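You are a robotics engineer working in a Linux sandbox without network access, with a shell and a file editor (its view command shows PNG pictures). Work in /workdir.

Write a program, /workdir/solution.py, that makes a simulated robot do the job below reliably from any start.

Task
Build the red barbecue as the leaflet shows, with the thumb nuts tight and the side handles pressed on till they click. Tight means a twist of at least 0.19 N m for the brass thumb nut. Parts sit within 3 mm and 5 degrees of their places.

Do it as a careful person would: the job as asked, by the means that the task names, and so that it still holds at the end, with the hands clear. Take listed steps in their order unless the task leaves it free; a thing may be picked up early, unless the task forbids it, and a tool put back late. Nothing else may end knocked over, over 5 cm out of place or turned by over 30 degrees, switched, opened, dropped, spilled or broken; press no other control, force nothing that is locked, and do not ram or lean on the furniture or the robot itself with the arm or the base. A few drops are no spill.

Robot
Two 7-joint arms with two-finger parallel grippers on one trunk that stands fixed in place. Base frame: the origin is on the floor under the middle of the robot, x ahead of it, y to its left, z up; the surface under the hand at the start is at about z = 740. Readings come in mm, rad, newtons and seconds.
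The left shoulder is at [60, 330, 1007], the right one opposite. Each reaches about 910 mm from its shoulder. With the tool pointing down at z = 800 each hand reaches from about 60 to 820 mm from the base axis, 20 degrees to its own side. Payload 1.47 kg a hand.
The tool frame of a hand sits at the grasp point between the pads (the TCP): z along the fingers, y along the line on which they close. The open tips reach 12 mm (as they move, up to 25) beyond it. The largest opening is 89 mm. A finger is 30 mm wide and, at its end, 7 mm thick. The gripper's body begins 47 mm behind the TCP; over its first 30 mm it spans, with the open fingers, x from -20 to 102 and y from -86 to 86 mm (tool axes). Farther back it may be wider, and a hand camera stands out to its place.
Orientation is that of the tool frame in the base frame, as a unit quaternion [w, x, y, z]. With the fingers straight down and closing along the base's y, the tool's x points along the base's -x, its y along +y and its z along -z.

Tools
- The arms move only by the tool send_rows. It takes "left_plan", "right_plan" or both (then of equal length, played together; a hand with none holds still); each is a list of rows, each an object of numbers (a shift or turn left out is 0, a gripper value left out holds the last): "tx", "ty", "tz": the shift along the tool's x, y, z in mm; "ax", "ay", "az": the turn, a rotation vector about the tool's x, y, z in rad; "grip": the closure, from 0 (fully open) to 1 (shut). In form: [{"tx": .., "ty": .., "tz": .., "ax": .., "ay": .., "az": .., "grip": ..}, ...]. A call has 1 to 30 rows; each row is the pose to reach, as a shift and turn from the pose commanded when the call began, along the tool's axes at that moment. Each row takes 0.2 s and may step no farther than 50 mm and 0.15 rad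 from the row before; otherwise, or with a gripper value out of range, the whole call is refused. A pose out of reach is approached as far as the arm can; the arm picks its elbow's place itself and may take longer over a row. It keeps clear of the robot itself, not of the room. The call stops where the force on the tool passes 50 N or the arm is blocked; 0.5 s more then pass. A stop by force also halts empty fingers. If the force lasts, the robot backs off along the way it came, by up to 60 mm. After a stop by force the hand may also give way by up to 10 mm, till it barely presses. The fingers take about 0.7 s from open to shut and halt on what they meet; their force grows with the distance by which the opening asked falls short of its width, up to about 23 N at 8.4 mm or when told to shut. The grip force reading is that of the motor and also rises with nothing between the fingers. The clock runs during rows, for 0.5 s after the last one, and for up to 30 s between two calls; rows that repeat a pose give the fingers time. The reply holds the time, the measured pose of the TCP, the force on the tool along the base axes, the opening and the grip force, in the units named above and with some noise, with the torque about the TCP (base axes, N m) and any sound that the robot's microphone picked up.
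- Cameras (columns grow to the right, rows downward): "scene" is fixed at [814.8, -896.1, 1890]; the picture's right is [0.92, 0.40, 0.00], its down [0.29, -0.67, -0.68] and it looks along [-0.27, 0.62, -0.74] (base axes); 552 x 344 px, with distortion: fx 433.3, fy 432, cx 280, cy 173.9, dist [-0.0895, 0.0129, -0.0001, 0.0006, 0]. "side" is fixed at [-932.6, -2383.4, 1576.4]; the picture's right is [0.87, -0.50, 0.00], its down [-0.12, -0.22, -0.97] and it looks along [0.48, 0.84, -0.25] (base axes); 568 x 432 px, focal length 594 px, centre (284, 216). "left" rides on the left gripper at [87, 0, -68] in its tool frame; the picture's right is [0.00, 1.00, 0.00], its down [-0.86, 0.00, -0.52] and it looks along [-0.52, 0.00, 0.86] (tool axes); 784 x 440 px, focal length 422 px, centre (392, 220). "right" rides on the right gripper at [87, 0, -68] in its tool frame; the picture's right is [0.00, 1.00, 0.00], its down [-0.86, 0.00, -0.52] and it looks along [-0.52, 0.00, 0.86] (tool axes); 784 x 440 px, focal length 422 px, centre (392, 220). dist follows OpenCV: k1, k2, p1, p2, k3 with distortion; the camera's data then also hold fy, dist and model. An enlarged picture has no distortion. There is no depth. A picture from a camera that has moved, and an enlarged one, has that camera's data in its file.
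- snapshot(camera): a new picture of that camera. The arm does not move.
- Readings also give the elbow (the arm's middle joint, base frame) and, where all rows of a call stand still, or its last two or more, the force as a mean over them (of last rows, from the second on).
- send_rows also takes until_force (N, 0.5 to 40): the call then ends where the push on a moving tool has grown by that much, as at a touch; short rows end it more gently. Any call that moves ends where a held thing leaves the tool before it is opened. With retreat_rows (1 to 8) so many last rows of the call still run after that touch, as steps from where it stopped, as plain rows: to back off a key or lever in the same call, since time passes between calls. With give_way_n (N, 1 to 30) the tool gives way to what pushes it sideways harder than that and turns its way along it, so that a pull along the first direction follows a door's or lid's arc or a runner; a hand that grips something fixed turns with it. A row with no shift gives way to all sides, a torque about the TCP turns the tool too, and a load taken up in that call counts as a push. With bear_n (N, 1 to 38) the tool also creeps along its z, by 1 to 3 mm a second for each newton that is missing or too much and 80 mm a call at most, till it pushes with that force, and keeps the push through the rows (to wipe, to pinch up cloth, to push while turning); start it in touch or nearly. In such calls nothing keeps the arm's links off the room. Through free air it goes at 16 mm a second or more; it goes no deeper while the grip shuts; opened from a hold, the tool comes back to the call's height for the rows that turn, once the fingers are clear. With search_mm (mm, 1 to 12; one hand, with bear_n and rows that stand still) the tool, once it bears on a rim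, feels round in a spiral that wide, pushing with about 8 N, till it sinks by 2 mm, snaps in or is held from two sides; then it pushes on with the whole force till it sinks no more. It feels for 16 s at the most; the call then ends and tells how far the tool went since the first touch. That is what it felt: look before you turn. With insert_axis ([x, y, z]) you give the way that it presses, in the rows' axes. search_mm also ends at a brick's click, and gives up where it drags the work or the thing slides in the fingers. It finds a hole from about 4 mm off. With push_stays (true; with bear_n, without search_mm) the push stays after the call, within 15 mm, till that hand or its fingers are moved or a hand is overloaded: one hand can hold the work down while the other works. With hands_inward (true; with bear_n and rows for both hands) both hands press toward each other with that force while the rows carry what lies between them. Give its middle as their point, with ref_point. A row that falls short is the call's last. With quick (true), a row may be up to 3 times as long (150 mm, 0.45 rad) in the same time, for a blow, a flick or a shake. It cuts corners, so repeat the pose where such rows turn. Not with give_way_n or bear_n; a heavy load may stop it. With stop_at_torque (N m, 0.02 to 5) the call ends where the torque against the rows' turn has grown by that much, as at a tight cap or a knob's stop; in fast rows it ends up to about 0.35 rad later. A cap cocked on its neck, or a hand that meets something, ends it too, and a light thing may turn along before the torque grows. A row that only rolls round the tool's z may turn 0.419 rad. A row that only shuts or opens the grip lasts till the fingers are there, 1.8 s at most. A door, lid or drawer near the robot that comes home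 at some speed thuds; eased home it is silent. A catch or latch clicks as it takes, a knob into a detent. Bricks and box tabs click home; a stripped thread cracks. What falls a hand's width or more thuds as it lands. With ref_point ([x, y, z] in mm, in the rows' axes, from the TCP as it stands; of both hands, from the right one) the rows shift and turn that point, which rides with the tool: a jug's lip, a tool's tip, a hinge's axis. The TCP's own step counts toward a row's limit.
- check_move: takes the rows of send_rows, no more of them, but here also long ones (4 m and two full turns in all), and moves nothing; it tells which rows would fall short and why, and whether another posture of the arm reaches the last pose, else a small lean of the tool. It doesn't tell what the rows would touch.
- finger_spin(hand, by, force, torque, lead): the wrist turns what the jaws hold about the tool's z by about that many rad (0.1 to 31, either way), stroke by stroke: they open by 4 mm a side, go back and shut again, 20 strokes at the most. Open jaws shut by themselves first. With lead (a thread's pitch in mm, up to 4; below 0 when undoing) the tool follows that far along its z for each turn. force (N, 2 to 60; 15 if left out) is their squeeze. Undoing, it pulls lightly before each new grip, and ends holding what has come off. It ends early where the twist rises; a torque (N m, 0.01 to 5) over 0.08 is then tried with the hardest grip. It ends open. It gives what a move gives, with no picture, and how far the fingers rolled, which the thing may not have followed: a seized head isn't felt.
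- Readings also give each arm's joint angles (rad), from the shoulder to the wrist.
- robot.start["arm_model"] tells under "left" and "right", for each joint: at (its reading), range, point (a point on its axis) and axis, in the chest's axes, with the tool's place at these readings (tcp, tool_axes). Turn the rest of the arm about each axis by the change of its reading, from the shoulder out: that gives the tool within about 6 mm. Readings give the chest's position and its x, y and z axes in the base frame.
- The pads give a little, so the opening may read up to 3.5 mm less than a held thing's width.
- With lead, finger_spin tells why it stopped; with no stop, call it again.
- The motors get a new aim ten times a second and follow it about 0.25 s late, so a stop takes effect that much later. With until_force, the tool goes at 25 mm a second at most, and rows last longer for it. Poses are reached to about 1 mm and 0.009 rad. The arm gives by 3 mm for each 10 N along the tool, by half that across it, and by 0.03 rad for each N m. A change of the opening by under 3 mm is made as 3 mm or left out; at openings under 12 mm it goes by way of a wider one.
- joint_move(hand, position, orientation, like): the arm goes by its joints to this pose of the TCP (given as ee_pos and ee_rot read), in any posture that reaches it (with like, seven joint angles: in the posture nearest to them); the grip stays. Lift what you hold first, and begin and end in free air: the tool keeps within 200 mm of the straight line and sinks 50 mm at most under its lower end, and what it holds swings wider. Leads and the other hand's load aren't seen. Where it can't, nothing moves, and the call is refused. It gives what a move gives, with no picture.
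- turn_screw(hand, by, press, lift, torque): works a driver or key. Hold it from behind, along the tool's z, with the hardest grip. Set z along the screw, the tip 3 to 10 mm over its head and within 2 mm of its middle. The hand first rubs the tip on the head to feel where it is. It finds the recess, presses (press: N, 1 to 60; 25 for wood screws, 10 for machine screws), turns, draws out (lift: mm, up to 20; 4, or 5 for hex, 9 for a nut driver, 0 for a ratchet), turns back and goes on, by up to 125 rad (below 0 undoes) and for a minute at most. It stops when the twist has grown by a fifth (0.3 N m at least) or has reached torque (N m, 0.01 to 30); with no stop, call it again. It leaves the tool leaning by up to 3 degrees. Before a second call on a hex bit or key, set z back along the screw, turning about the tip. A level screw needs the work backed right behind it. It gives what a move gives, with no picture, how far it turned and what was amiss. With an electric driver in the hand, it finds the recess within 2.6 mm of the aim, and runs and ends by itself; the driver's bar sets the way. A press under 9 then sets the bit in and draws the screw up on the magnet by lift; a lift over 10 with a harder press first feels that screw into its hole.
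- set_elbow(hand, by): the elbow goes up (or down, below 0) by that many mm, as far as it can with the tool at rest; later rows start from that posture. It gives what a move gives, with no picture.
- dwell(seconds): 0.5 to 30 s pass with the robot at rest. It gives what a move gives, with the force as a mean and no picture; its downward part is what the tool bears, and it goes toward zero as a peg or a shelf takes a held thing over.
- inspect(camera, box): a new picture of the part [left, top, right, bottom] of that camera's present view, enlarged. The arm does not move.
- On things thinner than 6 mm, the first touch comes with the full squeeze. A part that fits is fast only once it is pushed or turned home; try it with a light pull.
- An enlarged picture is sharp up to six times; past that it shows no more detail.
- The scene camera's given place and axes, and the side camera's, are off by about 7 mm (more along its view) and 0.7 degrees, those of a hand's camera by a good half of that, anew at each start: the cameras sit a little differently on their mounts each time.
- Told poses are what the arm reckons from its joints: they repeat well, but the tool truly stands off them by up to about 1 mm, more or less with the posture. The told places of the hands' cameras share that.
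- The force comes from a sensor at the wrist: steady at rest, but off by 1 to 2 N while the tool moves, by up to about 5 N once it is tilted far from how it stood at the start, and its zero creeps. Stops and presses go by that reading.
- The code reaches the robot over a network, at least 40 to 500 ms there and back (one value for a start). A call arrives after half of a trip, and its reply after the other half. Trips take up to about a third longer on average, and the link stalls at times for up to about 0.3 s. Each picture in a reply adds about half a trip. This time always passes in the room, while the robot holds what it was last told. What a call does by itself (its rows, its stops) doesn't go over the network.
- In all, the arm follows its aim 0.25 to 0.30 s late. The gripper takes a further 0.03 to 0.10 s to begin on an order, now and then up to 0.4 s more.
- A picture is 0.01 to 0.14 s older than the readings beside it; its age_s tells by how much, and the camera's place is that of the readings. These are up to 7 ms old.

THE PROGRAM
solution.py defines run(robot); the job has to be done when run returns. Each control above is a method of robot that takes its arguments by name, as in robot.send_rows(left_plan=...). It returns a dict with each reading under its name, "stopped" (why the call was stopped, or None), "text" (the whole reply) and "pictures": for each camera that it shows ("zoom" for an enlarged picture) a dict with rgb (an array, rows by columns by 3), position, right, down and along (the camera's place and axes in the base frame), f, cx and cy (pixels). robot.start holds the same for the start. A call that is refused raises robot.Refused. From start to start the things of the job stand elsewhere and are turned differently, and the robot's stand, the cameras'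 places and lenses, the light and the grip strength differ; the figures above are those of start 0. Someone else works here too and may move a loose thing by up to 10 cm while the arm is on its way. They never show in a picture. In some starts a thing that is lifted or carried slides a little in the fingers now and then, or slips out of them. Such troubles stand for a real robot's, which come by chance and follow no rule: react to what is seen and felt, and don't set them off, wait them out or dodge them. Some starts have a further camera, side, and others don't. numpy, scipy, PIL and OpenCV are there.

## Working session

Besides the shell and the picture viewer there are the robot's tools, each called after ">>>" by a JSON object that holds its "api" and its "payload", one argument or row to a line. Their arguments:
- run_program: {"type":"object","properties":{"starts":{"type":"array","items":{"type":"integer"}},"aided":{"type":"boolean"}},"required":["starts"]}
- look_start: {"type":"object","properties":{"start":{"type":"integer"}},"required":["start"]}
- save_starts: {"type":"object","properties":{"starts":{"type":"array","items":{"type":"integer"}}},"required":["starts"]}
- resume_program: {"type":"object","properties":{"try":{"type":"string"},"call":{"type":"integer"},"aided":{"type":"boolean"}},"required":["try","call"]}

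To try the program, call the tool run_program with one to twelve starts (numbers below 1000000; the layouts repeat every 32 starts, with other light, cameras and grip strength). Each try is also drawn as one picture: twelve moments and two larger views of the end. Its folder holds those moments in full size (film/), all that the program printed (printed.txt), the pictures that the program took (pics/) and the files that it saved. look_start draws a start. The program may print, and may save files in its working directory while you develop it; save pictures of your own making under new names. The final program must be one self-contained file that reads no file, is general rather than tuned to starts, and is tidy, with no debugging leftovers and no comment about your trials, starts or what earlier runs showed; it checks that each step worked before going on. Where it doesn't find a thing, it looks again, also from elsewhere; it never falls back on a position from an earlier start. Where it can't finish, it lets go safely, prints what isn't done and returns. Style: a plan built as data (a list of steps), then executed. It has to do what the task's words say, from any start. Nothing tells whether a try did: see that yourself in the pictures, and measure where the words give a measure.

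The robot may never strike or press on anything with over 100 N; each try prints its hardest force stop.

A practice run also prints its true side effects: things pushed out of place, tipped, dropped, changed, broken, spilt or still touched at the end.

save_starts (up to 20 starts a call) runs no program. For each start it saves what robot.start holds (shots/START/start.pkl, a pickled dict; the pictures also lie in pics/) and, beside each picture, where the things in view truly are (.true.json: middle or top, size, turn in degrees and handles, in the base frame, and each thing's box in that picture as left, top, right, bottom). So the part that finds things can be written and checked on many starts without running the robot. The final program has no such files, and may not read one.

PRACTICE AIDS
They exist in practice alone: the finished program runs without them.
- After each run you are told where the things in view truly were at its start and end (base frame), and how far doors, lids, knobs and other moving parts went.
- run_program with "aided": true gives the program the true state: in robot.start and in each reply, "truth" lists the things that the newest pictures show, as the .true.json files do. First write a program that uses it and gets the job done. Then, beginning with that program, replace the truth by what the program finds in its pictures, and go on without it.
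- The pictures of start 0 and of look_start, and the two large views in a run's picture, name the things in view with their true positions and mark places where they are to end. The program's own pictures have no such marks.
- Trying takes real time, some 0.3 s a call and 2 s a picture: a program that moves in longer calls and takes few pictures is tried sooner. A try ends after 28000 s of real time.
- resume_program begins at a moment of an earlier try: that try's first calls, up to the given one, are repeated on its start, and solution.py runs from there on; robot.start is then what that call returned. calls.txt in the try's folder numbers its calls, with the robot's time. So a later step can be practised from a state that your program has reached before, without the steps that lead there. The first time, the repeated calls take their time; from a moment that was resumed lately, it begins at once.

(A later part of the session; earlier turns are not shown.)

```bash
cd /workdir && cat src/10_geometry.py src/15_models.py
```

```text
"""Builds the red table barbecue in the order of its leaflet.

Units are mm, rad and N.  A pose is a 4 x 4 matrix.  The hand cameras are calibrated on the
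firebox, parts are found by fitting solid models to the edges in the pictures, and each part is
measured in the hand over its place, set down by feel and measured again.
"""
import functools
import itertools
from dataclasses import dataclass, field

import cv2
import numpy as np
from scipy import ndimage
from scipy.optimize import least_squares
from scipy.spatial.distance import cdist
from scipy.spatial.transform import Rotation

TABLE_Z = 740.0
HANDS = ("left", "right")
OTHER = {"left": "right", "right": "left"}
SIDE = {"left": 1.0, "right": -1.0}
UP = np.array([0.0, 0.0, 1.0])


# ---------------------------------------------------------------------------------------------
# Poses
# ---------------------------------------------------------------------------------------------

def pose(position=(0, 0, 0), turn=(0, 0, 0)):
    """The pose with this position and rotation vector."""
    matrix = np.eye(4)
    matrix[:3, :3] = cv2.Rodrigues(np.array(turn, float))[0]
    matrix[:3, 3] = position
    return matrix


def flat(x, y, z=0.0, yaw=0.0):
    """An upright pose."""
    return pose((x, y, z), (0, 0, yaw))


def inverse(matrix):
    result = np.eye(4)
    result[:3, :3] = matrix[:3, :3].T
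    result[:3, 3] = -matrix[:3, :3].T @ matrix[:3, 3]
    return result


def carry(matrix, points):
    """Points of a frame, expressed in the frame that its pose is given in."""
    return np.asarray(points, float) @ matrix[:3, :3].T + matrix[:3, 3]


def raised(matrix, height):
    return pose((0, 0, height)) @ matrix


def turn_of(matrix):
    return Rotation.from_matrix(matrix[:3, :3]).as_rotvec()


def yaw_of(matrix):
    return np.arctan2(matrix[1, 0], matrix[0, 0])


def tilt_of(matrix):
    return np.arccos(np.clip(matrix[2, 2], -1, 1))


def apart(a, b):
    """Distance and angle between two poses."""
    step = inverse(a) @ b
    return np.linalg.norm(step[:3, 3]), np.linalg.norm(turn_of(step))


def wrap(angle, period=2 * np.pi):
    return (angle + period / 2) % period - period / 2


def unit(vectors):
    return vectors / np.maximum(np.linalg.norm(vectors, axis=-1, keepdims=True), 1e-9)


# ---------------------------------------------------------------------------------------------
# Solid models
# ---------------------------------------------------------------------------------------------

def ring(radius, z, x=0.0, y=0.0, corners=24):
    angles = (np.arange(corners) + 0.5) * 2 * np.pi / corners
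    radius /= np.cos(np.pi / corners / 1.4)
    return np.c_[x + radius * np.cos(angles), y + radius * np.sin(angles), np.full(corners, z)]


def rod(radius, low, high, x=0.0, y=0.0, top_radius=None):
    """An upright cylinder or cone.  Every solid is convex and given by its two end faces."""
    return np.array([ring(radius, low, x, y), ring(top_radius or radius, high, x, y)])


def prism(axis, outline, low, high):
    """A solid along an axis (0, 1, 2), its outline given in the two other coordinates."""
    return np.array([np.insert(np.array(outline, float), axis, end, axis=1) for end in (low, high)])


def block(x0, x1, y0, y1, z0, z1):
    return prism(2, [(x0, y0), (x1, y0), (x1, y1), (x0, y1)], z0, z1)


def lying_rod(axis, radius, low, high, across, z):
    return prism(axis, ring(radius, 0, across, z)[:, :2], low, high)


def guide(axis, low, high, inner, outer, z0, z1, bevel, drop):
    """A wall whose upper edge is bevelled on the inner side."""
    top = inner + np.sign(outer - inner) * bevel
    return prism(axis, [(inner, z0), (outer, z0), (outer, z1), (top, z1), (inner, z1 - drop)], low, high)


def patch(x0, x1, y0, y1, z):
    return block(x0, x1, y0, y1, z, z)[0]


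def mirrored(shapes, axis):
    flip = np.ones(3)
    flip[axis] = -1
    return list(shapes) + [shape * flip for shape in shapes]


def repeated(shapes, axis, offsets):
    return [shape + offset * np.eye(3)[axis] for offset in offsets for shape in shapes]


class Model:
    """Convex solids, and outlines drawn on their upper faces, with points along all edges."""

    def __init__(self, solids, marks=(), spacing=1.5):
        self.solids, self.planes, edges = solids, [], []
        for a, b in solids:
            middle = (a.mean(0) + b.mean(0)) / 2
            a_next, b_next = np.roll(a, -1, 0), np.roll(b, -1, 0)
            normals = unit(np.vstack([np.cross(b_next - a, a_next - b), np.cross(a, a_next).sum(0),
                                      np.cross(b, b_next).sum(0)]))
            anchors = np.vstack([(a + a_next + b + b_next) / 4, a[0], b[0]])
            normals *= np.sign(((anchors - middle) * normals).sum(1))[:, None]
            self.planes.append(np.c_[normals, (normals * anchors).sum(1)])
            sides = normals[:-2]
            edges += [np.c_[a, b, sides, np.roll(sides, 1, 0)],
                      np.c_[a, a_next, sides, np.tile(normals[-2], (len(a), 1))],
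                      np.c_[b, b_next, sides, np.tile(normals[-1], (len(a), 1))]]
        for mark in marks:
            edges.append(np.c_[mark, np.roll(mark, -1, 0), np.tile([0, 0, 1, 0, 0, 0], (len(mark), 1))])
        self.corners = np.vstack([solid.reshape(-1, 3) for solid in solids])
        self.bounds = np.array([(s.min((0, 1)), s.max((0, 1))) for s in solids])
        self.low, self.high = self.corners.min(0), self.corners.max(0)
        edges = np.vstack(edges)
        counts = (np.linalg.norm(edges[:, 3:6] - edges[:, :3], axis=1) / spacing + 0.937).astype(int)
        share = np.concatenate([(np.arange(n) + 0.5) / max(n, 1) for n in counts])[:, None]
        edges = np.repeat(edges, counts, axis=0)
        self.points = edges[:, :3] * (1 - share) + edges[:, 3:6] * share
        self.tangents = unit(edges[:, 3:6] - edges[:, :3])
        self.normals = edges[:, 6:].reshape(-1, 2, 3)
        self.sharp = (self.normals[:, 0] * self.normals[:, 1]).sum(1) < 0.9
        probes = np.vstack([self.corners, self.points])
        self.probes = probes[np.unique((probes / 3).round(), axis=0, return_index=True)[1]]

    def outline(self, eye):
        """Which edge points are creases or silhouettes as seen from this point."""
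        facing = np.einsum("nij,nj->ni", self.normals, eye - self.points) > 0
        return np.where(self.sharp, facing.any(1), facing[:, 0] != facing[:, 1])

    def hides(self, points, eye, margin=-0.05):
        """Which points lie behind or in a solid, grown by the margin, as seen from this point."""
        points = np.ascontiguousarray(points.T)
        rays = eye[:, None] - points
        rays[np.abs(rays) < 1e-6] = 1e-6

        def crossed(low, high):
            a, b = ((side.T[..., None] - points[:, None]) / rays[:, None] for side in (low - abs(margin), high + abs(margin)))
            return np.minimum(a, b).max(0).clip(0) <= np.maximum(a, b).min(0)

        hidden = np.zeros(points.shape[1], bool)
        if crossed(self.low[None], self.high[None]).any():
            for planes, near in zip(self.planes, crossed(self.bounds[:, 0], self.bounds[:, 1])):
                if near.any():
                    slope = planes[:, :3] @ rays[:, near]
                    slope[np.abs(slope) < 1e-9] = 1e-9
                    reach = (planes[:, 3:] + margin - planes[:, :3] @ points[:, near]) / slope
                    hidden[near] |= np.where(slope < 0, reach, 0).max(0).clip(0) < np.where(slope > 0, reach, 1).min(0)
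        return hidden

    def distance(self, points, enough):
        """About how far the nearest point is from a solid, if nearer than enough; below 0 inside."""
        points = np.ascontiguousarray(points.T)
        points = points[:, ((points > self.low[:, None] - enough) & (points < self.high[:, None] + enough)).all(0)]
        if points.size:
            near = ((self.bounds[:, 0] < points.max(1) + enough) & (self.bounds[:, 1] > points.min(1) - enough)).all(1)
            for planes in itertools.compress(self.planes, near):
                enough = min(enough, (planes[:, :3] @ points - planes[:, 3:]).max(0).min())
        return enough


@dataclass(eq=False)
class Thing:
    """A model at a pose."""
    model: Model
    pose: np.ndarray

    def at(self, new_pose):
        return Thing(self.model, new_pose)

    def middle(self):
        return carry(self.pose, (self.model.low + self.model.high) / 2)

    def radius(self):
        return np.linalg.norm(self.model.high - self.model.low) / 2

    def probes(self):
        return carry(self.pose, self.model.probes)

    def distance(self, points, enough):
        """How near these points come, if nearer than enough."""
        return self.model.distance(carry(inverse(self.pose), points), enough)


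def clearance(thing, others, enough):
    """The smallest gap between the thing and the others, if smaller than enough."""
    probes = thing.probes()
    for other in others:
        if np.linalg.norm(thing.middle() - other.middle()) < thing.radius() + other.radius() + enough:
            enough = min(other.distance(probes, enough), thing.distance(other.probes(), enough))
    return enough


# ---------------------------------------------------------------------------------------------
# The barbecue, the things around it and the gripper
# ---------------------------------------------------------------------------------------------

BAYS = (118.0, 0.0, -118.0)
STUD_X, STUD_TOP, BURNER_SEAT, TAB = 82.8, 67.0, 56.0, 2.0
NUT_HEIGHT, NUT_HEAD = 15.0, 9.4


def firebox_model():
    """x runs from the knobs to the back; the origin is on the table under the middle of the body."""
    bevel = (3.0, 4.5)
    end = [block(127, 130.5, -177, 177, 46, 102), block(117.9, 130.5, -175.2, 175.2, 102, 104.8),
           *repeated([guide(1, -20, 20, 126.2, 130.2, 104.8, 113.2, *bevel)], 1, BAYS),
           *repeated([prism(0, [(-1.9, 104.8), (1.9, 104.8), (1.9, 108), (0.6, 112), (-0.6, 112), (-1.9, 108)],
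                            117.9, 130.5)], 1, (-59, 59)),
           *mirrored([guide(0, 100, 130.5, 175.2, 180.2, 104.8, 113.2, *bevel)], 1),
           *repeated(mirrored([block(102, 127, 18.1, 34.1, 77.5, 81), guide(0, 102, 127, 28, 34.1, 81, 90.2, *bevel),
                               guide(1, 18.1, 28, 114, 127, 81, 90.2, *bevel)], 1), 1, BAYS)]
    bay = [block(STUD_X - 12.7, STUD_X + 12.7, -12.7, 12.7, 46, BURNER_SEAT), *peg(3, BURNER_SEAT, STUD_TOP, STUD_X, 0),
           block(-91.8, -82, -10.1, 10.1, 46, BURNER_SEAT), lying_rod(0, 3.8, -127, -112, 0, 65.5),
           *mirrored([guide(0, -91.8, -82, 10.1, 17, 46, 72.2, *bevel)], 1)]
    side = [block(-130.5, 130.5, 177, 180.2, 46, 104.8), block(6.3, 17.7, 19.3, 98.7, 46, 59.5),
            *repeated(peg(2.8, 59.5, 68.7, 12, 0), 1, (29, 89)), block(-49.5, 49.5, 180.2, 221.6, 76, 79),
            *repeated(peg(4, 79, 90.2, 0, 209), 0, (-35, 35)), rod(11.1, 71.4, 105, 112, 192)]
    body = [block(-130.5, 130.5, -180.2, 180.2, 42, 46), block(-158.6, -130.5, -178.8, 178.8, 38, 98)]
    marks = mirrored([ring(7.8, 105, 112, 192)], 1) + [ring(radius, 71.3, -102, -212) for radius in (23.4, 27.8)]
    return Model(body + mirrored(end, 0) + repeated(bay, 1, BAYS) + mirrored(side, 1), marks, 2.0)


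def peg(radius, low, high, x, y):
    return [rod(radius, low, high - 1.2, x, y), rod(radius, high - 1.2, high, x, y, radius - 1.2)]


def fingertip(opening):
    """How far the fingertips reach beyond the grasp point."""
    return 24.9 - 0.00256 * (opening - 18) ** 2


@functools.cache
def gripper_model(opening, whole):
    """The fingers and their body in the tool frame; if whole, also the camera and the wrist."""
    tip, half = fingertip(opening), opening / 2
    elbow_y, elbow_z = np.interp(opening, (0, 27, 53, 89), (49, 61, 71, 82)), -42 - 0.29 * opening
    finger = [block(-15, 15, half, half + 6.5, tip - 42, tip), block(-15, 15, half, half + 12.5, tip - 44, tip - 11),
              prism(0, [(half, tip - 40), (half + 15, tip - 40), (elbow_y + 5, elbow_z + 4), (elbow_y + 5, elbow_z - 12),
                        (half, elbow_z - 12)], -19, 19)]
    solids = mirrored(finger, 1) + [block(-35, 35, -49, 49, -150, -45)]
    if whole:
        solids += [block(-58, -35, -35, 35, -116, -80), block(35, 106, -45, 45, -110, -58), rod(52, -300, -150)]
    return Model(solids, spacing=6.0)


FIREBOX = firebox_model()
KNOBS = Model([*repeated([lying_rod(0, 17, -180, -158.6, 0, 68)], 1, BAYS), lying_rod(1, 7, 178.8, 208, -144, 66),
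               rod(28, 66, 71.3, -102, -212), *mirrored(mirrored([rod(12, 0, 42, 105, 155)], 0), 1)], spacing=6.0)
TABLE = Model([block(-375, 375, -600, 600, -30, 0)], spacing=30.0)
WALL_AND_SHELF = Model([block(378, 480, -700, 700, 0, 900), block(-800, 380, 620, 700, 0, 900)], spacing=40.0)
LEAFLET = Model([prism(1, [(0, 1), (166, 300), (168, 299), (2, 0)], -210, 210), block(2, 194, -210, 210, 0, 1)],
                spacing=4.0)
BOARD = Model([block(-120, 120, -50, 50, 0, 14), *repeated([rod(2.4, 14, 22, -39, 25)], 0, (-56, 0, 56))], spacing=2.0)
BOARD_HOLES = (flat(90, 25, 4), flat(90, -25, 4))
PEDESTAL = Model([rod(72, 0, 330)], spacing=15.0)


@dataclass(eq=False)
class Kind:
    """A kind of part.  Its origin is on its underside, its x along its length."""
    name: str
    count: int
    model: Model
    tone: str
    turns: int          # in how many directions it looks the same; 0 if it is round
    width: float        # between the fingers
    sides: tuple        # the heights between which the fingers may hold it
    holds: tuple        # where along its length they may, the best place first
    lead: float         # how far it goes down from the first touch to its seat
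    seen_at: float = 0  # the height at which it shows best from above, if not its middle


def burner_model():
    neck = np.array([prism(0, [(-14, 0), (14, 0), (14, TAB), (-14, TAB)], -15, 0)[0],
                     prism(0, [(-9, 3), (9, 3), (6.3, 15.8), (-6.3, 15.8)], -33, 0)[0]])
    return Model([block(-15, 15, -14, 14, 0, TAB), neck, lying_rod(0, 9, -157.5, -33, 0, 9.5),
                  lying_rod(0, 9.5, -187, -157.5, 0, 9.5)], [ring(3.7, TAB), patch(-182, -164, -3, 3, 19.3)], 1.0)


BURNER = Kind("burner", 3, burner_model(), "steel", 1, 18.0, (2, 18), (-70, -95, -55), 17.0)
NUT = Kind("thumb nut", 3, Model([rod(3, -0.1, 0), rod(7.7, 0, 3.7), rod(12, 3.7, NUT_HEIGHT)], [ring(3, NUT_HEIGHT)], 0.8),
           "brass", 0, 24.0, (5, NUT_HEIGHT), (0,), 9.0, 18.0)
CHANNEL = Kind("flame channel", 2, Model([block(-45, 45, -6.5, 6.5, 0, 14)], repeated([ring(3.2, 14)], 0, (-30, 30)), 1.0),
               "steel", 2, 13.0, (3, 14), (0, -15, 15), 10.0)
TENT = Kind("heat tent", 3, Model([prism(0, [(-27, 0), (27, 0), (27, 8.6), (0, 20), (-27, 8.6)], -113, 113)], spacing=2.0),
            "black", 2, 54.0, (1.5, 8.6), (0, -15, 15), 10.0)
GRATE = Kind("grate", 3, Model(mirrored([block(118.5, 125, -56, 56, 0, 13)], 0) + repeated(
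    [block(-118.5, 118.5, -3, 3, 0, 13)], 1, np.arange(-2, 3) * 26.5), spacing=2.0), "black", 2, 59.0, (2, 13), (0,), 9.0)
HANDLE = Kind("side handle", 2, Model([block(-56, 56, -11, 11, 0, 13), prism(0, [
    (-12.2, 14), (12.2, 14), (12.2, 19.8), (11.3, 21.9), (9.2, 22.8), (-9.2, 22.8), (-11.3, 21.9), (-12.2, 19.8)], -57.4, 57.4)]),
    "black", 2, 24.4, (8, 20), (0, -20, 20), 12.0)
CUP = Kind("grease cup", 1, Model([rod(19, 0, 3, top_radius=22), rod(22, 3, 24), rod(25.5, 24, 26), rod(22, 26, 42)],
                                  [ring(21, 42)], 1.0),
           "steel", 0, 44.0, (28, 42), (0,), 24.0)
POST = Kind("rack post", 2, Model([rod(6, 0, 108), rod(3.6, 108, 121), rod(3.6, 121, 124, top_radius=1.5)], spacing=1.0),
            "steel", 0, 12.0, (68, 108), (0,), 31.0, 116.0)
RACK = Kind("warming rack", 1, Model(
    mirrored([rod(9.4, 0, 16, 192), block(179, 183.4, -28, 28, 0, 16)], 0)
    + [lying_rod(0, 2, -179, 179, 13 * index, 14) for index in range(-2, 3)], mirrored([ring(4.2, 16, 192)], 0)),
    "steel", 2, 56.0, (5, 16), (0,), 17.0, 13.0)
KINDS = (NUT, GRATE, TENT, RACK, BURNER, HANDLE, CUP, CHANNEL, POST)
```

```bash
cd /workdir && cat src/20_vision.py src/25_finding.py
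```

```text
# ---------------------------------------------------------------------------------------------
# Fitting models to pictures
# ---------------------------------------------------------------------------------------------

class Sight:
    """What a hand camera sees from a pose in the base frame."""

    def __init__(self, camera, opening):
        self.camera, self.opening, self.mount = camera, opening, np.eye(4)
        self.size, self.focal, self.centre = np.array([784, 440]), 422.0, np.array([391.5, 219.5])

    def tool(self):
        return self.camera @ inverse(CAMERA_IN_TOOL @ self.mount)

    def gripper(self):
        return Thing(gripper_model(round(self.opening), False), self.tool())

    def pixels(self, points):
        local = carry(inverse(self.camera), points)
        return local[..., :2] / np.maximum(local[..., 2:], 1.0) * self.focal + self.centre

    def scale(self, points):
        """Pixels to the mm at the distance of these points."""
        return self.focal / max(np.median(carry(inverse(self.camera), points)[..., 2]), 30.0)

    def shows(self, points, blockers):
        pixels = self.pixels(points)
        shown = (pixels > 2).all(1) & (pixels < self.size - 3).all(1)
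        for blocker, margin in [(self.gripper(), 1.5)] + [(blocker, -0.3) for blocker in blockers]:
            if not shown.any():
                break
            back = inverse(blocker.pose)
            shown[shown] = ~blocker.model.hides(carry(back, points[shown]), carry(back, self.camera[:3, 3]), margin)
        return shown

    def motion(self, points, tangents, frame):
        """Each edge point's pixel, its edge's normal, and how it moves along that with the frame."""
        pixels, local = self.pixels(points), carry(inverse(self.camera), points)
        across = unit(self.pixels(points + 0.1 * tangents) - pixels)[:, ::-1] * (-1, 1)
        push = np.c_[across, -(across * local[:, :2]).sum(1) / local[:, 2]] * self.focal / local[:, 2:]
        push = push @ (frame[:3, :3].T @ self.camera[:3, :3]).T
        return pixels, across, np.c_[push, np.cross(carry(inverse(frame), points), push)]


class View(Sight):
    """A picture of a hand camera."""

    def __init__(self, picture, hand, opening, mount):
        axes = np.array([picture[name] for name in ("right", "down", "along")]).T
        self.told = pose(picture["position"], Rotation.from_matrix(axes).as_rotvec())
        super().__init__(self.told @ mount, opening)
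        self.rgb, self.hand, self.mount, self.images = picture["rgb"], hand, mount, {}
        self.size = np.array(self.rgb.shape[1::-1])
        self.focal, self.centre = picture["f"], np.array([picture["cx"], picture["cy"]]) - 0.5

    def colours(self, blur):
        """The logarithm of the colours, blurred by about so many pixels."""
        blur = 0.6 * 2 ** max(0, round(np.log2(blur / 0.6)))
        if blur not in self.images:
            self.images[blur] = np.log(cv2.GaussianBlur(self.rgb.astype(np.float32), (0, 0), blur) + 20)
        return self.images[blur]

    def grain(self):
        """The step between neighbouring pixels that is no more than noise."""
        image = self.colours(0.6)[::4]
        return 0.012 + 1.5 * np.median(np.linalg.norm(image[:, 1:] - image[:, :-1], axis=2))


def edge_directions(image, blur, grain):
    """The direction of the edges at each pixel, as a vector of twice its angle."""
    right, down = (np.atleast_3d(cv2.Sobel(image, -1, *order, scale=blur / 8)) for order in ((1, 0), (0, 1)))
    across, along, both = (right * right).sum(2), (down * down).sum(2), (right * down).sum(2)
    directions = np.dstack([along - across, -2 * both]) / (across + along + (1.5 * grain) ** 2)[..., None]
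    return cv2.GaussianBlur(directions.astype(np.float32), (0, 0), blur / 2)


def sample(image, pixels, border=cv2.BORDER_REPLICATE):
    pixels = pixels.clip(-9, 9999).astype(np.float32)
    return cv2.remap(image, pixels[..., 0], pixels[..., 1], cv2.INTER_LINEAR, borderMode=border)


def visible_edges(thing, view, blockers, most=900):
    """Points and tangents, in the base frame, of the thing's edges that the view shows."""
    model = thing.model
    eye = carry(inverse(thing.pose), view.camera[:3, 3])
    chosen = np.flatnonzero(model.outline(eye))
    chosen = chosen[view.shows(carry(thing.pose, model.points[chosen]), [])]
    chosen = chosen[::len(chosen) // (2 * most) + 1]
    chosen = chosen[view.shows(carry(thing.pose, model.points[chosen]), blockers)]
    chosen = chosen[~model.hides(model.points[chosen], eye)]
    return carry(thing.pose, model.points[chosen]), model.tangents[chosen] @ thing.pose[:3, :3].T


class Edges:
    """What a picture shows across a model's edges, and how these would move with the model."""

    def __init__(self, view, points, tangents, reach, frame):
        scale = view.scale(points)
        self.reach, self.blur = max(reach * scale, 0.9), max(0.25 * scale, 0.5)
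        pixels, self.across, self.jacobian = view.motion(points, tangents, frame)
        along = self.across[:, ::-1] * (1, -1)
        step = max(0.5, self.reach / 8)
        offsets = np.arange(-2 * self.reach - 3 * step, 2 * self.reach + 3.1 * step, step)
        image = view.colours(max(step, 0.12 * scale))
        profile = sum(sample(image, (pixels + along * slide * max(1.5, 0.4 * scale))[:, None]
                             + self.across[:, None] * offsets[:, None]) for slide in (-1, 0, 1)) / 3
        rise = np.linalg.norm(profile[:, 2:] - profile[:, :-2], axis=2)
        before, middle, after = rise[:, :-2], rise[:, 1:-1], rise[:, 2:]
        peak = (middle > before) & (middle >= after)
        self.offsets = offsets[2:-2] + step * peak * 0.5 * (after - before) / (np.abs(2 * middle - before - after) + 1e-6)
        faint = view.grain() + 0.25 * middle.max(1, keepdims=True)
        self.strength = peak * middle ** 3 / (middle ** 3 + faint ** 3)

    def pull(self, shift):
        """Where each point is drawn to, and how surely, once the model has shifted so."""
        weights = self.strength * np.exp(-0.5 * ((self.offsets - (self.jacobian @ shift)[:, None]) / self.reach) ** 2)
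        total = weights.sum(1)
        return (weights * self.offsets).sum(1) / (total + 1e-9), total / (total + 0.3) / (8 * self.blur ** 2)

    def match(self, shift):
        misses = (self.offsets - (self.jacobian @ shift)[:, None]) / (1.8 * self.blur)
        return (self.strength * np.exp(-0.5 * misses ** 2)).max(1)


@dataclass
class Fit:
    pose: np.ndarray
    match: float = 0.0
    information: np.ndarray = None


def fit(thing, views, blockers, spread, reaches, frame=None):
    """Moves the thing until its edges lie on those of the pictures.

    spread tells how far it is likely to shift and turn along the axes of the frame, reaches how
    many mm from its edges the pictures are searched in each round.
    """
    frame = thing.pose if frame is None else frame
    prior = np.diag(np.maximum(spread, 1e-6) ** -2.0)
    local, total, result = inverse(frame) @ thing.pose, np.zeros(6), Fit(thing.pose)
    for reach in reaches:
        seen = [(view, *visible_edges(thing.at(result.pose), view, blockers)) for view in views]
        views = [view for view, points, _ in seen if len(points)]
        edges = [Edges(view, points, tangents, reach, frame @ pose(total[:3]))
                 for view, points, tangents in seen if len(points) > 5]
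        if not edges:
            return Fit(thing.pose)
        shift = np.zeros(6)
        for _ in range(6):
            information, drawn = np.zeros((6, 6)), -prior @ total
            for edge in edges:
                target, weight = edge.pull(shift)
                information += edge.jacobian.T @ (edge.jacobian * weight[:, None])
                drawn += edge.jacobian.T @ (weight * target)
            shift = np.linalg.solve(information + prior, drawn)
        total += shift
        result = Fit(frame @ pose(total[:3], total[3:]) @ local,
                     np.concatenate([edge.match(shift) for edge in edges]).mean(), information)
    return result


def grid(*axes):
    """All points of a grid, given (half range, step) or 0 for each axis."""
    ticks = [np.arange(-round(axis[0] / axis[1]), round(axis[0] / axis[1]) + 1) * axis[1] if axis else [0.0]
             for axis in axes]
    return np.stack(np.meshgrid(*ticks, indexing="ij"), axis=-1)


def scan(thing, views, blockers, shifts, step, frame=None, count=3):
    """The poses on a grid of shifts, step mm apart, where the thing's edges agree best with the pictures."""
    frame = thing.pose if frame is None else frame
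    moves = shifts.reshape(-1, 6)
    turns = frame[:3, :3] @ Rotation.from_rotvec(moves[:, 3:]).as_matrix()
    places = carry(frame, moves[:, :3])
    scores = np.zeros(len(moves))
    for view in views:
        points, tangents = visible_edges(thing, view, blockers)
        if len(points) > 5:
            blur = max(step * view.scale(points) * 0.7, 1.2)
            directions = edge_directions(view.colours(blur / 2), blur, view.grain())
            ends = carry(inverse(frame), np.stack([points, points + 0.5 * tangents])[:, ::len(points) // 250 + 1])
            for first in range(0, len(moves), 2000):
                part = slice(first, first + 2000)
                pixels = view.pixels(ends[:, None] @ turns[part].transpose(0, 2, 1) + places[part, None])
                right, down = unit(pixels[1] - pixels[0]).transpose(2, 0, 1)
                found = sample(directions, pixels[0], cv2.BORDER_CONSTANT)
                agreement = found[..., 0] * (right ** 2 - down ** 2) + found[..., 1] * 2 * right * down
                scores[part] += agreement.mean(1) * len(points)
    scores = scores.reshape(shifts.shape[:-1])
    peaks = np.flatnonzero(scores == ndimage.maximum_filter(scores, 3))
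    best = peaks[np.argsort(-scores.flat[peaks])[:count]]
    return [frame @ pose(moves[index, :3], moves[index, 3:]) @ inverse(frame) @ thing.pose for index in best]


def best_fit(thing, poses, views, blockers, spread, reaches, frame=None):
    fits = [fit(thing.at(start), views, blockers, spread, reaches, frame) for start in poses]
    return max(fits, key=lambda result: result.match, default=Fit(thing.pose))


ARM_ERROR = np.array([0.4, 0.4, 0.4, 0.001, 0.001, 0.001])
MOUNT_ERROR = np.array([4.0, 4.0, 6.0, 0.008, 0.008, 0.008])


def twist_of(matrix):
    return np.r_[matrix[:3, 3], turn_of(matrix)]


def calibrate(firebox, views, mounts, rough):
    """Finds the firebox's pose and the cameras' mounts that agree best with the views; tells how many agree."""
    sightings = []
    for view in views:
        if len(visible_edges(firebox, view, [])[0]) < 300:
            continue
        if rough:
            poses = scan(firebox, [view], [], grid((20, 2.5), (20, 2.5), (15, 5), 0, 0, 0), 2.5, view.camera)
            seen = best_fit(firebox, poses, [view], [], 2 * MOUNT_ERROR, (3, 1.5, 1), view.camera)
        else:
            seen = fit(firebox, [view], [], 3 * ARM_ERROR, (1.5, 0.7), view.camera)
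        if seen.match > 0.4:
            doubt = np.linalg.inv(seen.information + 1e-6 * np.eye(6)) + np.diag(ARM_ERROR ** 2)
            sightings.append((view, inverse(view.camera) @ seen.pose, np.linalg.cholesky(np.linalg.inv(doubt)).T))

    def unpack(values):
        return (firebox.pose @ pose(values[:3], values[3:6]),
                {hand: pose(part[:3], part[3:]) for hand, part in zip(HANDS, values[6:].reshape(2, 6))})

    def misfit(values):
        place, tried = unpack(values)
        standing = [(place[2, 3] - TABLE_Z) / 0.2, place[2, 0] / 3e-4, place[2, 1] / 3e-4]
        return np.concatenate([standing, values[6:] / np.tile(MOUNT_ERROR, 2)] + [
            root @ twist_of(inverse(view.told @ tried[view.hand]) @ place @ inverse(seen))
            for view, seen, root in sightings])

    start = np.r_[np.zeros(6), twist_of(mounts["left"]), twist_of(mounts["right"])]
    solution = least_squares(misfit, start, loss="soft_l1", f_scale=2.0, x_scale=np.tile(MOUNT_ERROR, 3))
    firebox.pose, found = unpack(solution.x)
    mounts.update(found)
    for view in views:
        view.mount, view.camera = mounts[view.hand], view.told @ mounts[view.hand]
    return {hand: sum(view.hand == hand for view, _, _ in sightings) for hand in HANDS}


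# ---------------------------------------------------------------------------------------------
# Finding things by their colours
# ---------------------------------------------------------------------------------------------

def silhouette(view, things, grow=0):
    """The pixels that these things cover."""
    mask = np.zeros(view.size[::-1], np.uint8)
    for thing in things:
        key = (id(thing.model), (inverse(view.camera) @ thing.pose).round(3).tobytes())
        if key not in view.images:
            solids = [carry(thing.pose, solid.reshape(-1, 3)) for solid in thing.model.solids]
            view.images[key] = [cv2.convexHull(view.pixels(corners).clip(-3e4, 3e4).round().astype(np.int32))
                                for corners in solids if carry(inverse(view.camera), corners)[:, 2].max() > 5]
        for outline in view.images[key]:
            cv2.fillConvexPoly(mask, outline, 1)
    return cv2.dilate(mask, np.ones((2 * grow + 1,) * 2, np.uint8)) > 0


def tones(view, table, covers):
    """How far each pixel is grey, dark and brass, compared with the wood of the table."""
    if "tones" not in view.images:
        red, green, blue = np.log(cv2.GaussianBlur(view.rgb.astype(np.float32), (0, 0), 1.0) + 6).transpose(2, 0, 1)
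        cool, yellow, light = blue - red, green - (red + blue) / 2, (red + green + blue) / 3
        bare = silhouette(view, [table]) & ~silhouette(view, [view.gripper(), *covers], 4)
        if bare.sum() < 2000:
            bare[:] = True
        counts, steps = np.histogram(cool[bare], np.arange(-1.2, 0.5, 0.02))
        counts = ndimage.gaussian_filter1d(counts.astype(float), 1.5)
        warmest = np.flatnonzero((counts == ndimage.maximum_filter1d(counts, 7)) & (counts > 0.4 * counts.max()))[0]
        wood = np.float32(bare & (np.abs(cool - steps[warmest] - 0.04) < 0.1))

        def above_wood(channel):
            usual = np.median(channel[wood > 0])
            return channel - usual - cv2.blur((channel - usual) * wood, (90, 90)) / (cv2.blur(wood, (90, 90)) + 0.05)

        cool, yellow, light = above_wood(cool), above_wood(yellow), light - np.median(light[wood > 0])
        view.images["tones"] = np.dstack([(cool - 0.06) / 0.09, (-light - 0.45) / 0.3, (yellow - 0.07) / 0.06]).clip(0, 1)
    return view.images["tones"]


class Chart:
    """A map of one level, into which the views are merged."""

    def __init__(self, height, centre, half, cell=2.0):
        self.cell, self.corner = cell, np.asarray(centre[:2]) - half
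        xs, ys = (self.corner[axis] + np.arange(0, 2 * half[axis], cell) for axis in (0, 1))
        self.points = np.dstack(np.broadcast_arrays(xs[:, None], ys, height))

    def flattened(self, view, image):
        return sample(image.astype(np.float32), view.pixels(self.points), cv2.BORDER_CONSTANT)

    def merged(self, views, covers, layer):
        """The mean of each view's layer where nothing covers it, steep views counting most; else 0."""
        total, seen = 0.0, 0.01
        for view in views:
            rays = view.camera[:3, 3] - self.points
            free = cv2.erode(self.flattened(view, ~silhouette(view, [view.gripper(), *covers], 2)), None)
            weight = free * (rays[..., 2] ** 2 / (rays * rays).sum(2)) ** 3
            total, seen = total + layer(view) * weight, seen + weight
        return np.float32(total / seen)

    def tone(self, views, table, covers, tone):
        """1 where the level has the tone, -1 where it is bare."""
        def layer(view):
            grey, dark, brass = self.flattened(view, tones(view, table, covers)).transpose(2, 0, 1)
            wood = (1 - grey) * (1 - brass)
            return {"steel": grey * (1 - 0.7 * dark) - wood, "black": grey * dark - wood, "brass": 2 * brass,
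                    "wood": wood - grey}[tone]
        return self.merged(views, covers, layer)

    def edges(self, views, covers):
        """The direction of the level's edges, as two maps of a vector of twice their angle."""
        return self.merged(views, covers, lambda view: edge_directions(
            self.flattened(view, view.colours(0.6)), 1.5, view.grain()).transpose(2, 0, 1))

    def stencil(self, model, yaw, band):
        """How far each cell round the model's middle is from the model, seen from above."""
        middle = (model.low + model.high) / 2
        radius = int((np.linalg.norm((model.high - middle)[:2]) + band + 4) / self.cell) + 1
        outside = np.ones((2 * radius + 1,) * 2, np.uint8)
        for solid in model.solids:
            corners = carry(flat(0, 0, 0, yaw), solid.reshape(-1, 3) - middle)[:, 1::-1] / self.cell + radius
            cv2.fillConvexPoly(outside, cv2.convexHull((corners * 16).astype(np.int32)), 0, shift=4)
        return cv2.distanceTransform(outside, cv2.DIST_L2, 3) * self.cell

    def best_places(self, model, yaws, score, least, count):
        """The best scores, and the poses on the table that have them; score gives a map for each yaw."""
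        scores = np.array([score(yaw) for yaw in yaws])
        peaks = np.flatnonzero((scores == ndimage.maximum_filter(scores, (5, 7, 7), mode="wrap")) & (scores > least))
        places = []
        for peak in peaks[np.argsort(-scores.flat[peaks])[:count]]:
            turn, *cell = np.unravel_index(peak, scores.shape)
            middle = flat(*(self.corner + np.array(cell) * self.cell), TABLE_Z, yaws[turn])
            places.append((scores.flat[peak], middle @ flat(*-(model.low + model.high)[:2] / 2)))
        return places

    def places_by_tone(self, model, yaws, tone, band, count):
        """Where the model has the tone and the band round it doesn't."""
        def score(yaw):
            gap = self.stencil(model, yaw, band)
            within, around = (correlate(tone, zone / zone.sum()) for zone in (gap == 0, (gap > 3) & (gap <= 3 + band)))
            return np.minimum(within - around, 4 * within + 0.5) / 2
        return self.best_places(model, yaws, score, 0.25, count)

    def places_by_outline(self, model, yaws, edges, count):
        """Where the model's outline runs along edges."""
        def score(yaw):
            outline = edge_directions(np.float32(self.stencil(model, yaw, 6) == 0)[..., None], 1.5, 0.1)
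            return sum(correlate(edges[axis], outline[..., axis]) for axis in (0, 1)) / np.hypot(*outline.T).sum()
        return self.best_places(model, yaws, score, 0.1, count)


def correlate(chart, stencil):
    return cv2.filter2D(chart, -1, np.float32(stencil), borderType=cv2.BORDER_CONSTANT)


def brass_spot(views, table, covers, guess, reach):
    """The middle of the space round the guess that is brass in all views."""
    points = guess + grid((reach, 2), (reach, 2), (reach, 2)).reshape(-1, 3)
    points = points[points[:, 2] > TABLE_Z]
    score = np.zeros(len(points))
    for view in views:
        if view.shows(guess[None], covers)[0]:
            brass = cv2.GaussianBlur(tones(view, table, covers)[..., 2], (0, 0), 4 * view.scale(guess))
            score += sample(brass, view.pixels(points)[None], cv2.BORDER_CONSTANT)[0]
    return points[score >= 0.9 * score.max()].mean(0)


ON_TABLE = np.array([5.0, 5.0, 0.5, 0.004, 0.004, 0.08])


def find_lying(kind, count, views, table, covers, centre, half):
    """The poses of up to so many parts of this kind that rest on the table, the surest first."""
    model = kind.model
    chart = Chart(TABLE_Z + (kind.seen_at or 0.6 * model.high[2]), centre, half)
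    length = model.high[0] - model.low[0]
    yaws = np.arange(0, 2 * np.pi / kind.turns, np.pi / max(24, length // 6)) if kind.turns else [0.0]
    places = chart.places_by_tone(model, yaws, chart.tone(views, table, covers, kind.tone), 6, 3 * count + 3)
    places = [(score, place) for score, place in places
              if (np.abs(carry(inverse(table.pose), Thing(model, place).middle())[:2]) < TABLE.high[:2]).all()]
    if kind is NUT:
        return [raised(flat(*spot[:2]), spot[2] - NUT_HEAD) for spot in
                (brass_spot(views, table, covers, carry(place, (0, 0, 18)), 20) for _, place in places[:count])]
    spread = ON_TABLE * (1, 1, 1, 1, 1, kind.turns > 0)
    fits = [(score, fit(Thing(model, place), views, covers, spread, (4, 2, 1))) for score, place in places]
    found = []
    for score, result in sorted(fits, key=lambda pair: -pair[0] * pair[1].match ** 2):
        thing = Thing(model, result.pose)
        if result.match > 0.35 and score * result.match > 0.2 and clearance(thing, found, 1.0) >= 1.0:
            found.append(thing)
    return [thing.pose for thing in found[:count]]


def find_board(views, covers, centre, half):
    """The fit of the board that the posts stand in."""
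    chart = Chart(TABLE_Z + 14, centre, half)
    places = chart.places_by_outline(BOARD, np.arange(60) * np.pi / 60, chart.edges(views, covers), 6)
    stand = Model(BOARD.solids + [carry(hole, solid) for hole in BOARD_HOLES for solid in POST.model.solids])
    poses = [place @ turn for _, place in places for turn in (np.eye(4), HALF_TURN)]
    return best_fit(Thing(stand, np.eye(4)), poses, views, covers, ON_TABLE, (3, 1.5))


def fit_nut(centre, views, blockers):
    """The fit of a nut that rests in any attitude with its head at about this point."""
    def tried(head):
        return fit(Thing(NUT.model, head @ flat(0, 0, -NUT_HEAD)), views, blockers, (3, 3, 3, 0.25, 0.25, 0.25),
                   (2.5, 1.5, 0.8, 0.4), head)

    best = max((tried(flat(*centre, heading) @ pose(turn=(0, tilt, 0))) for tilt, count in ((0, 1), (0.6, 8), (1.57, 8))
                for heading in np.arange(count) * np.pi / 4), key=lambda result: result.match)
    overturned = tried(best.pose @ pose((0, 0, NUT_HEAD), (np.pi, 0, 0)))
    collar_shows = tilt_of(overturned.pose) > 2 and overturned.match > 0.87 * best.match
    return overturned if collar_shows or overturned.match > best.match else best
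```

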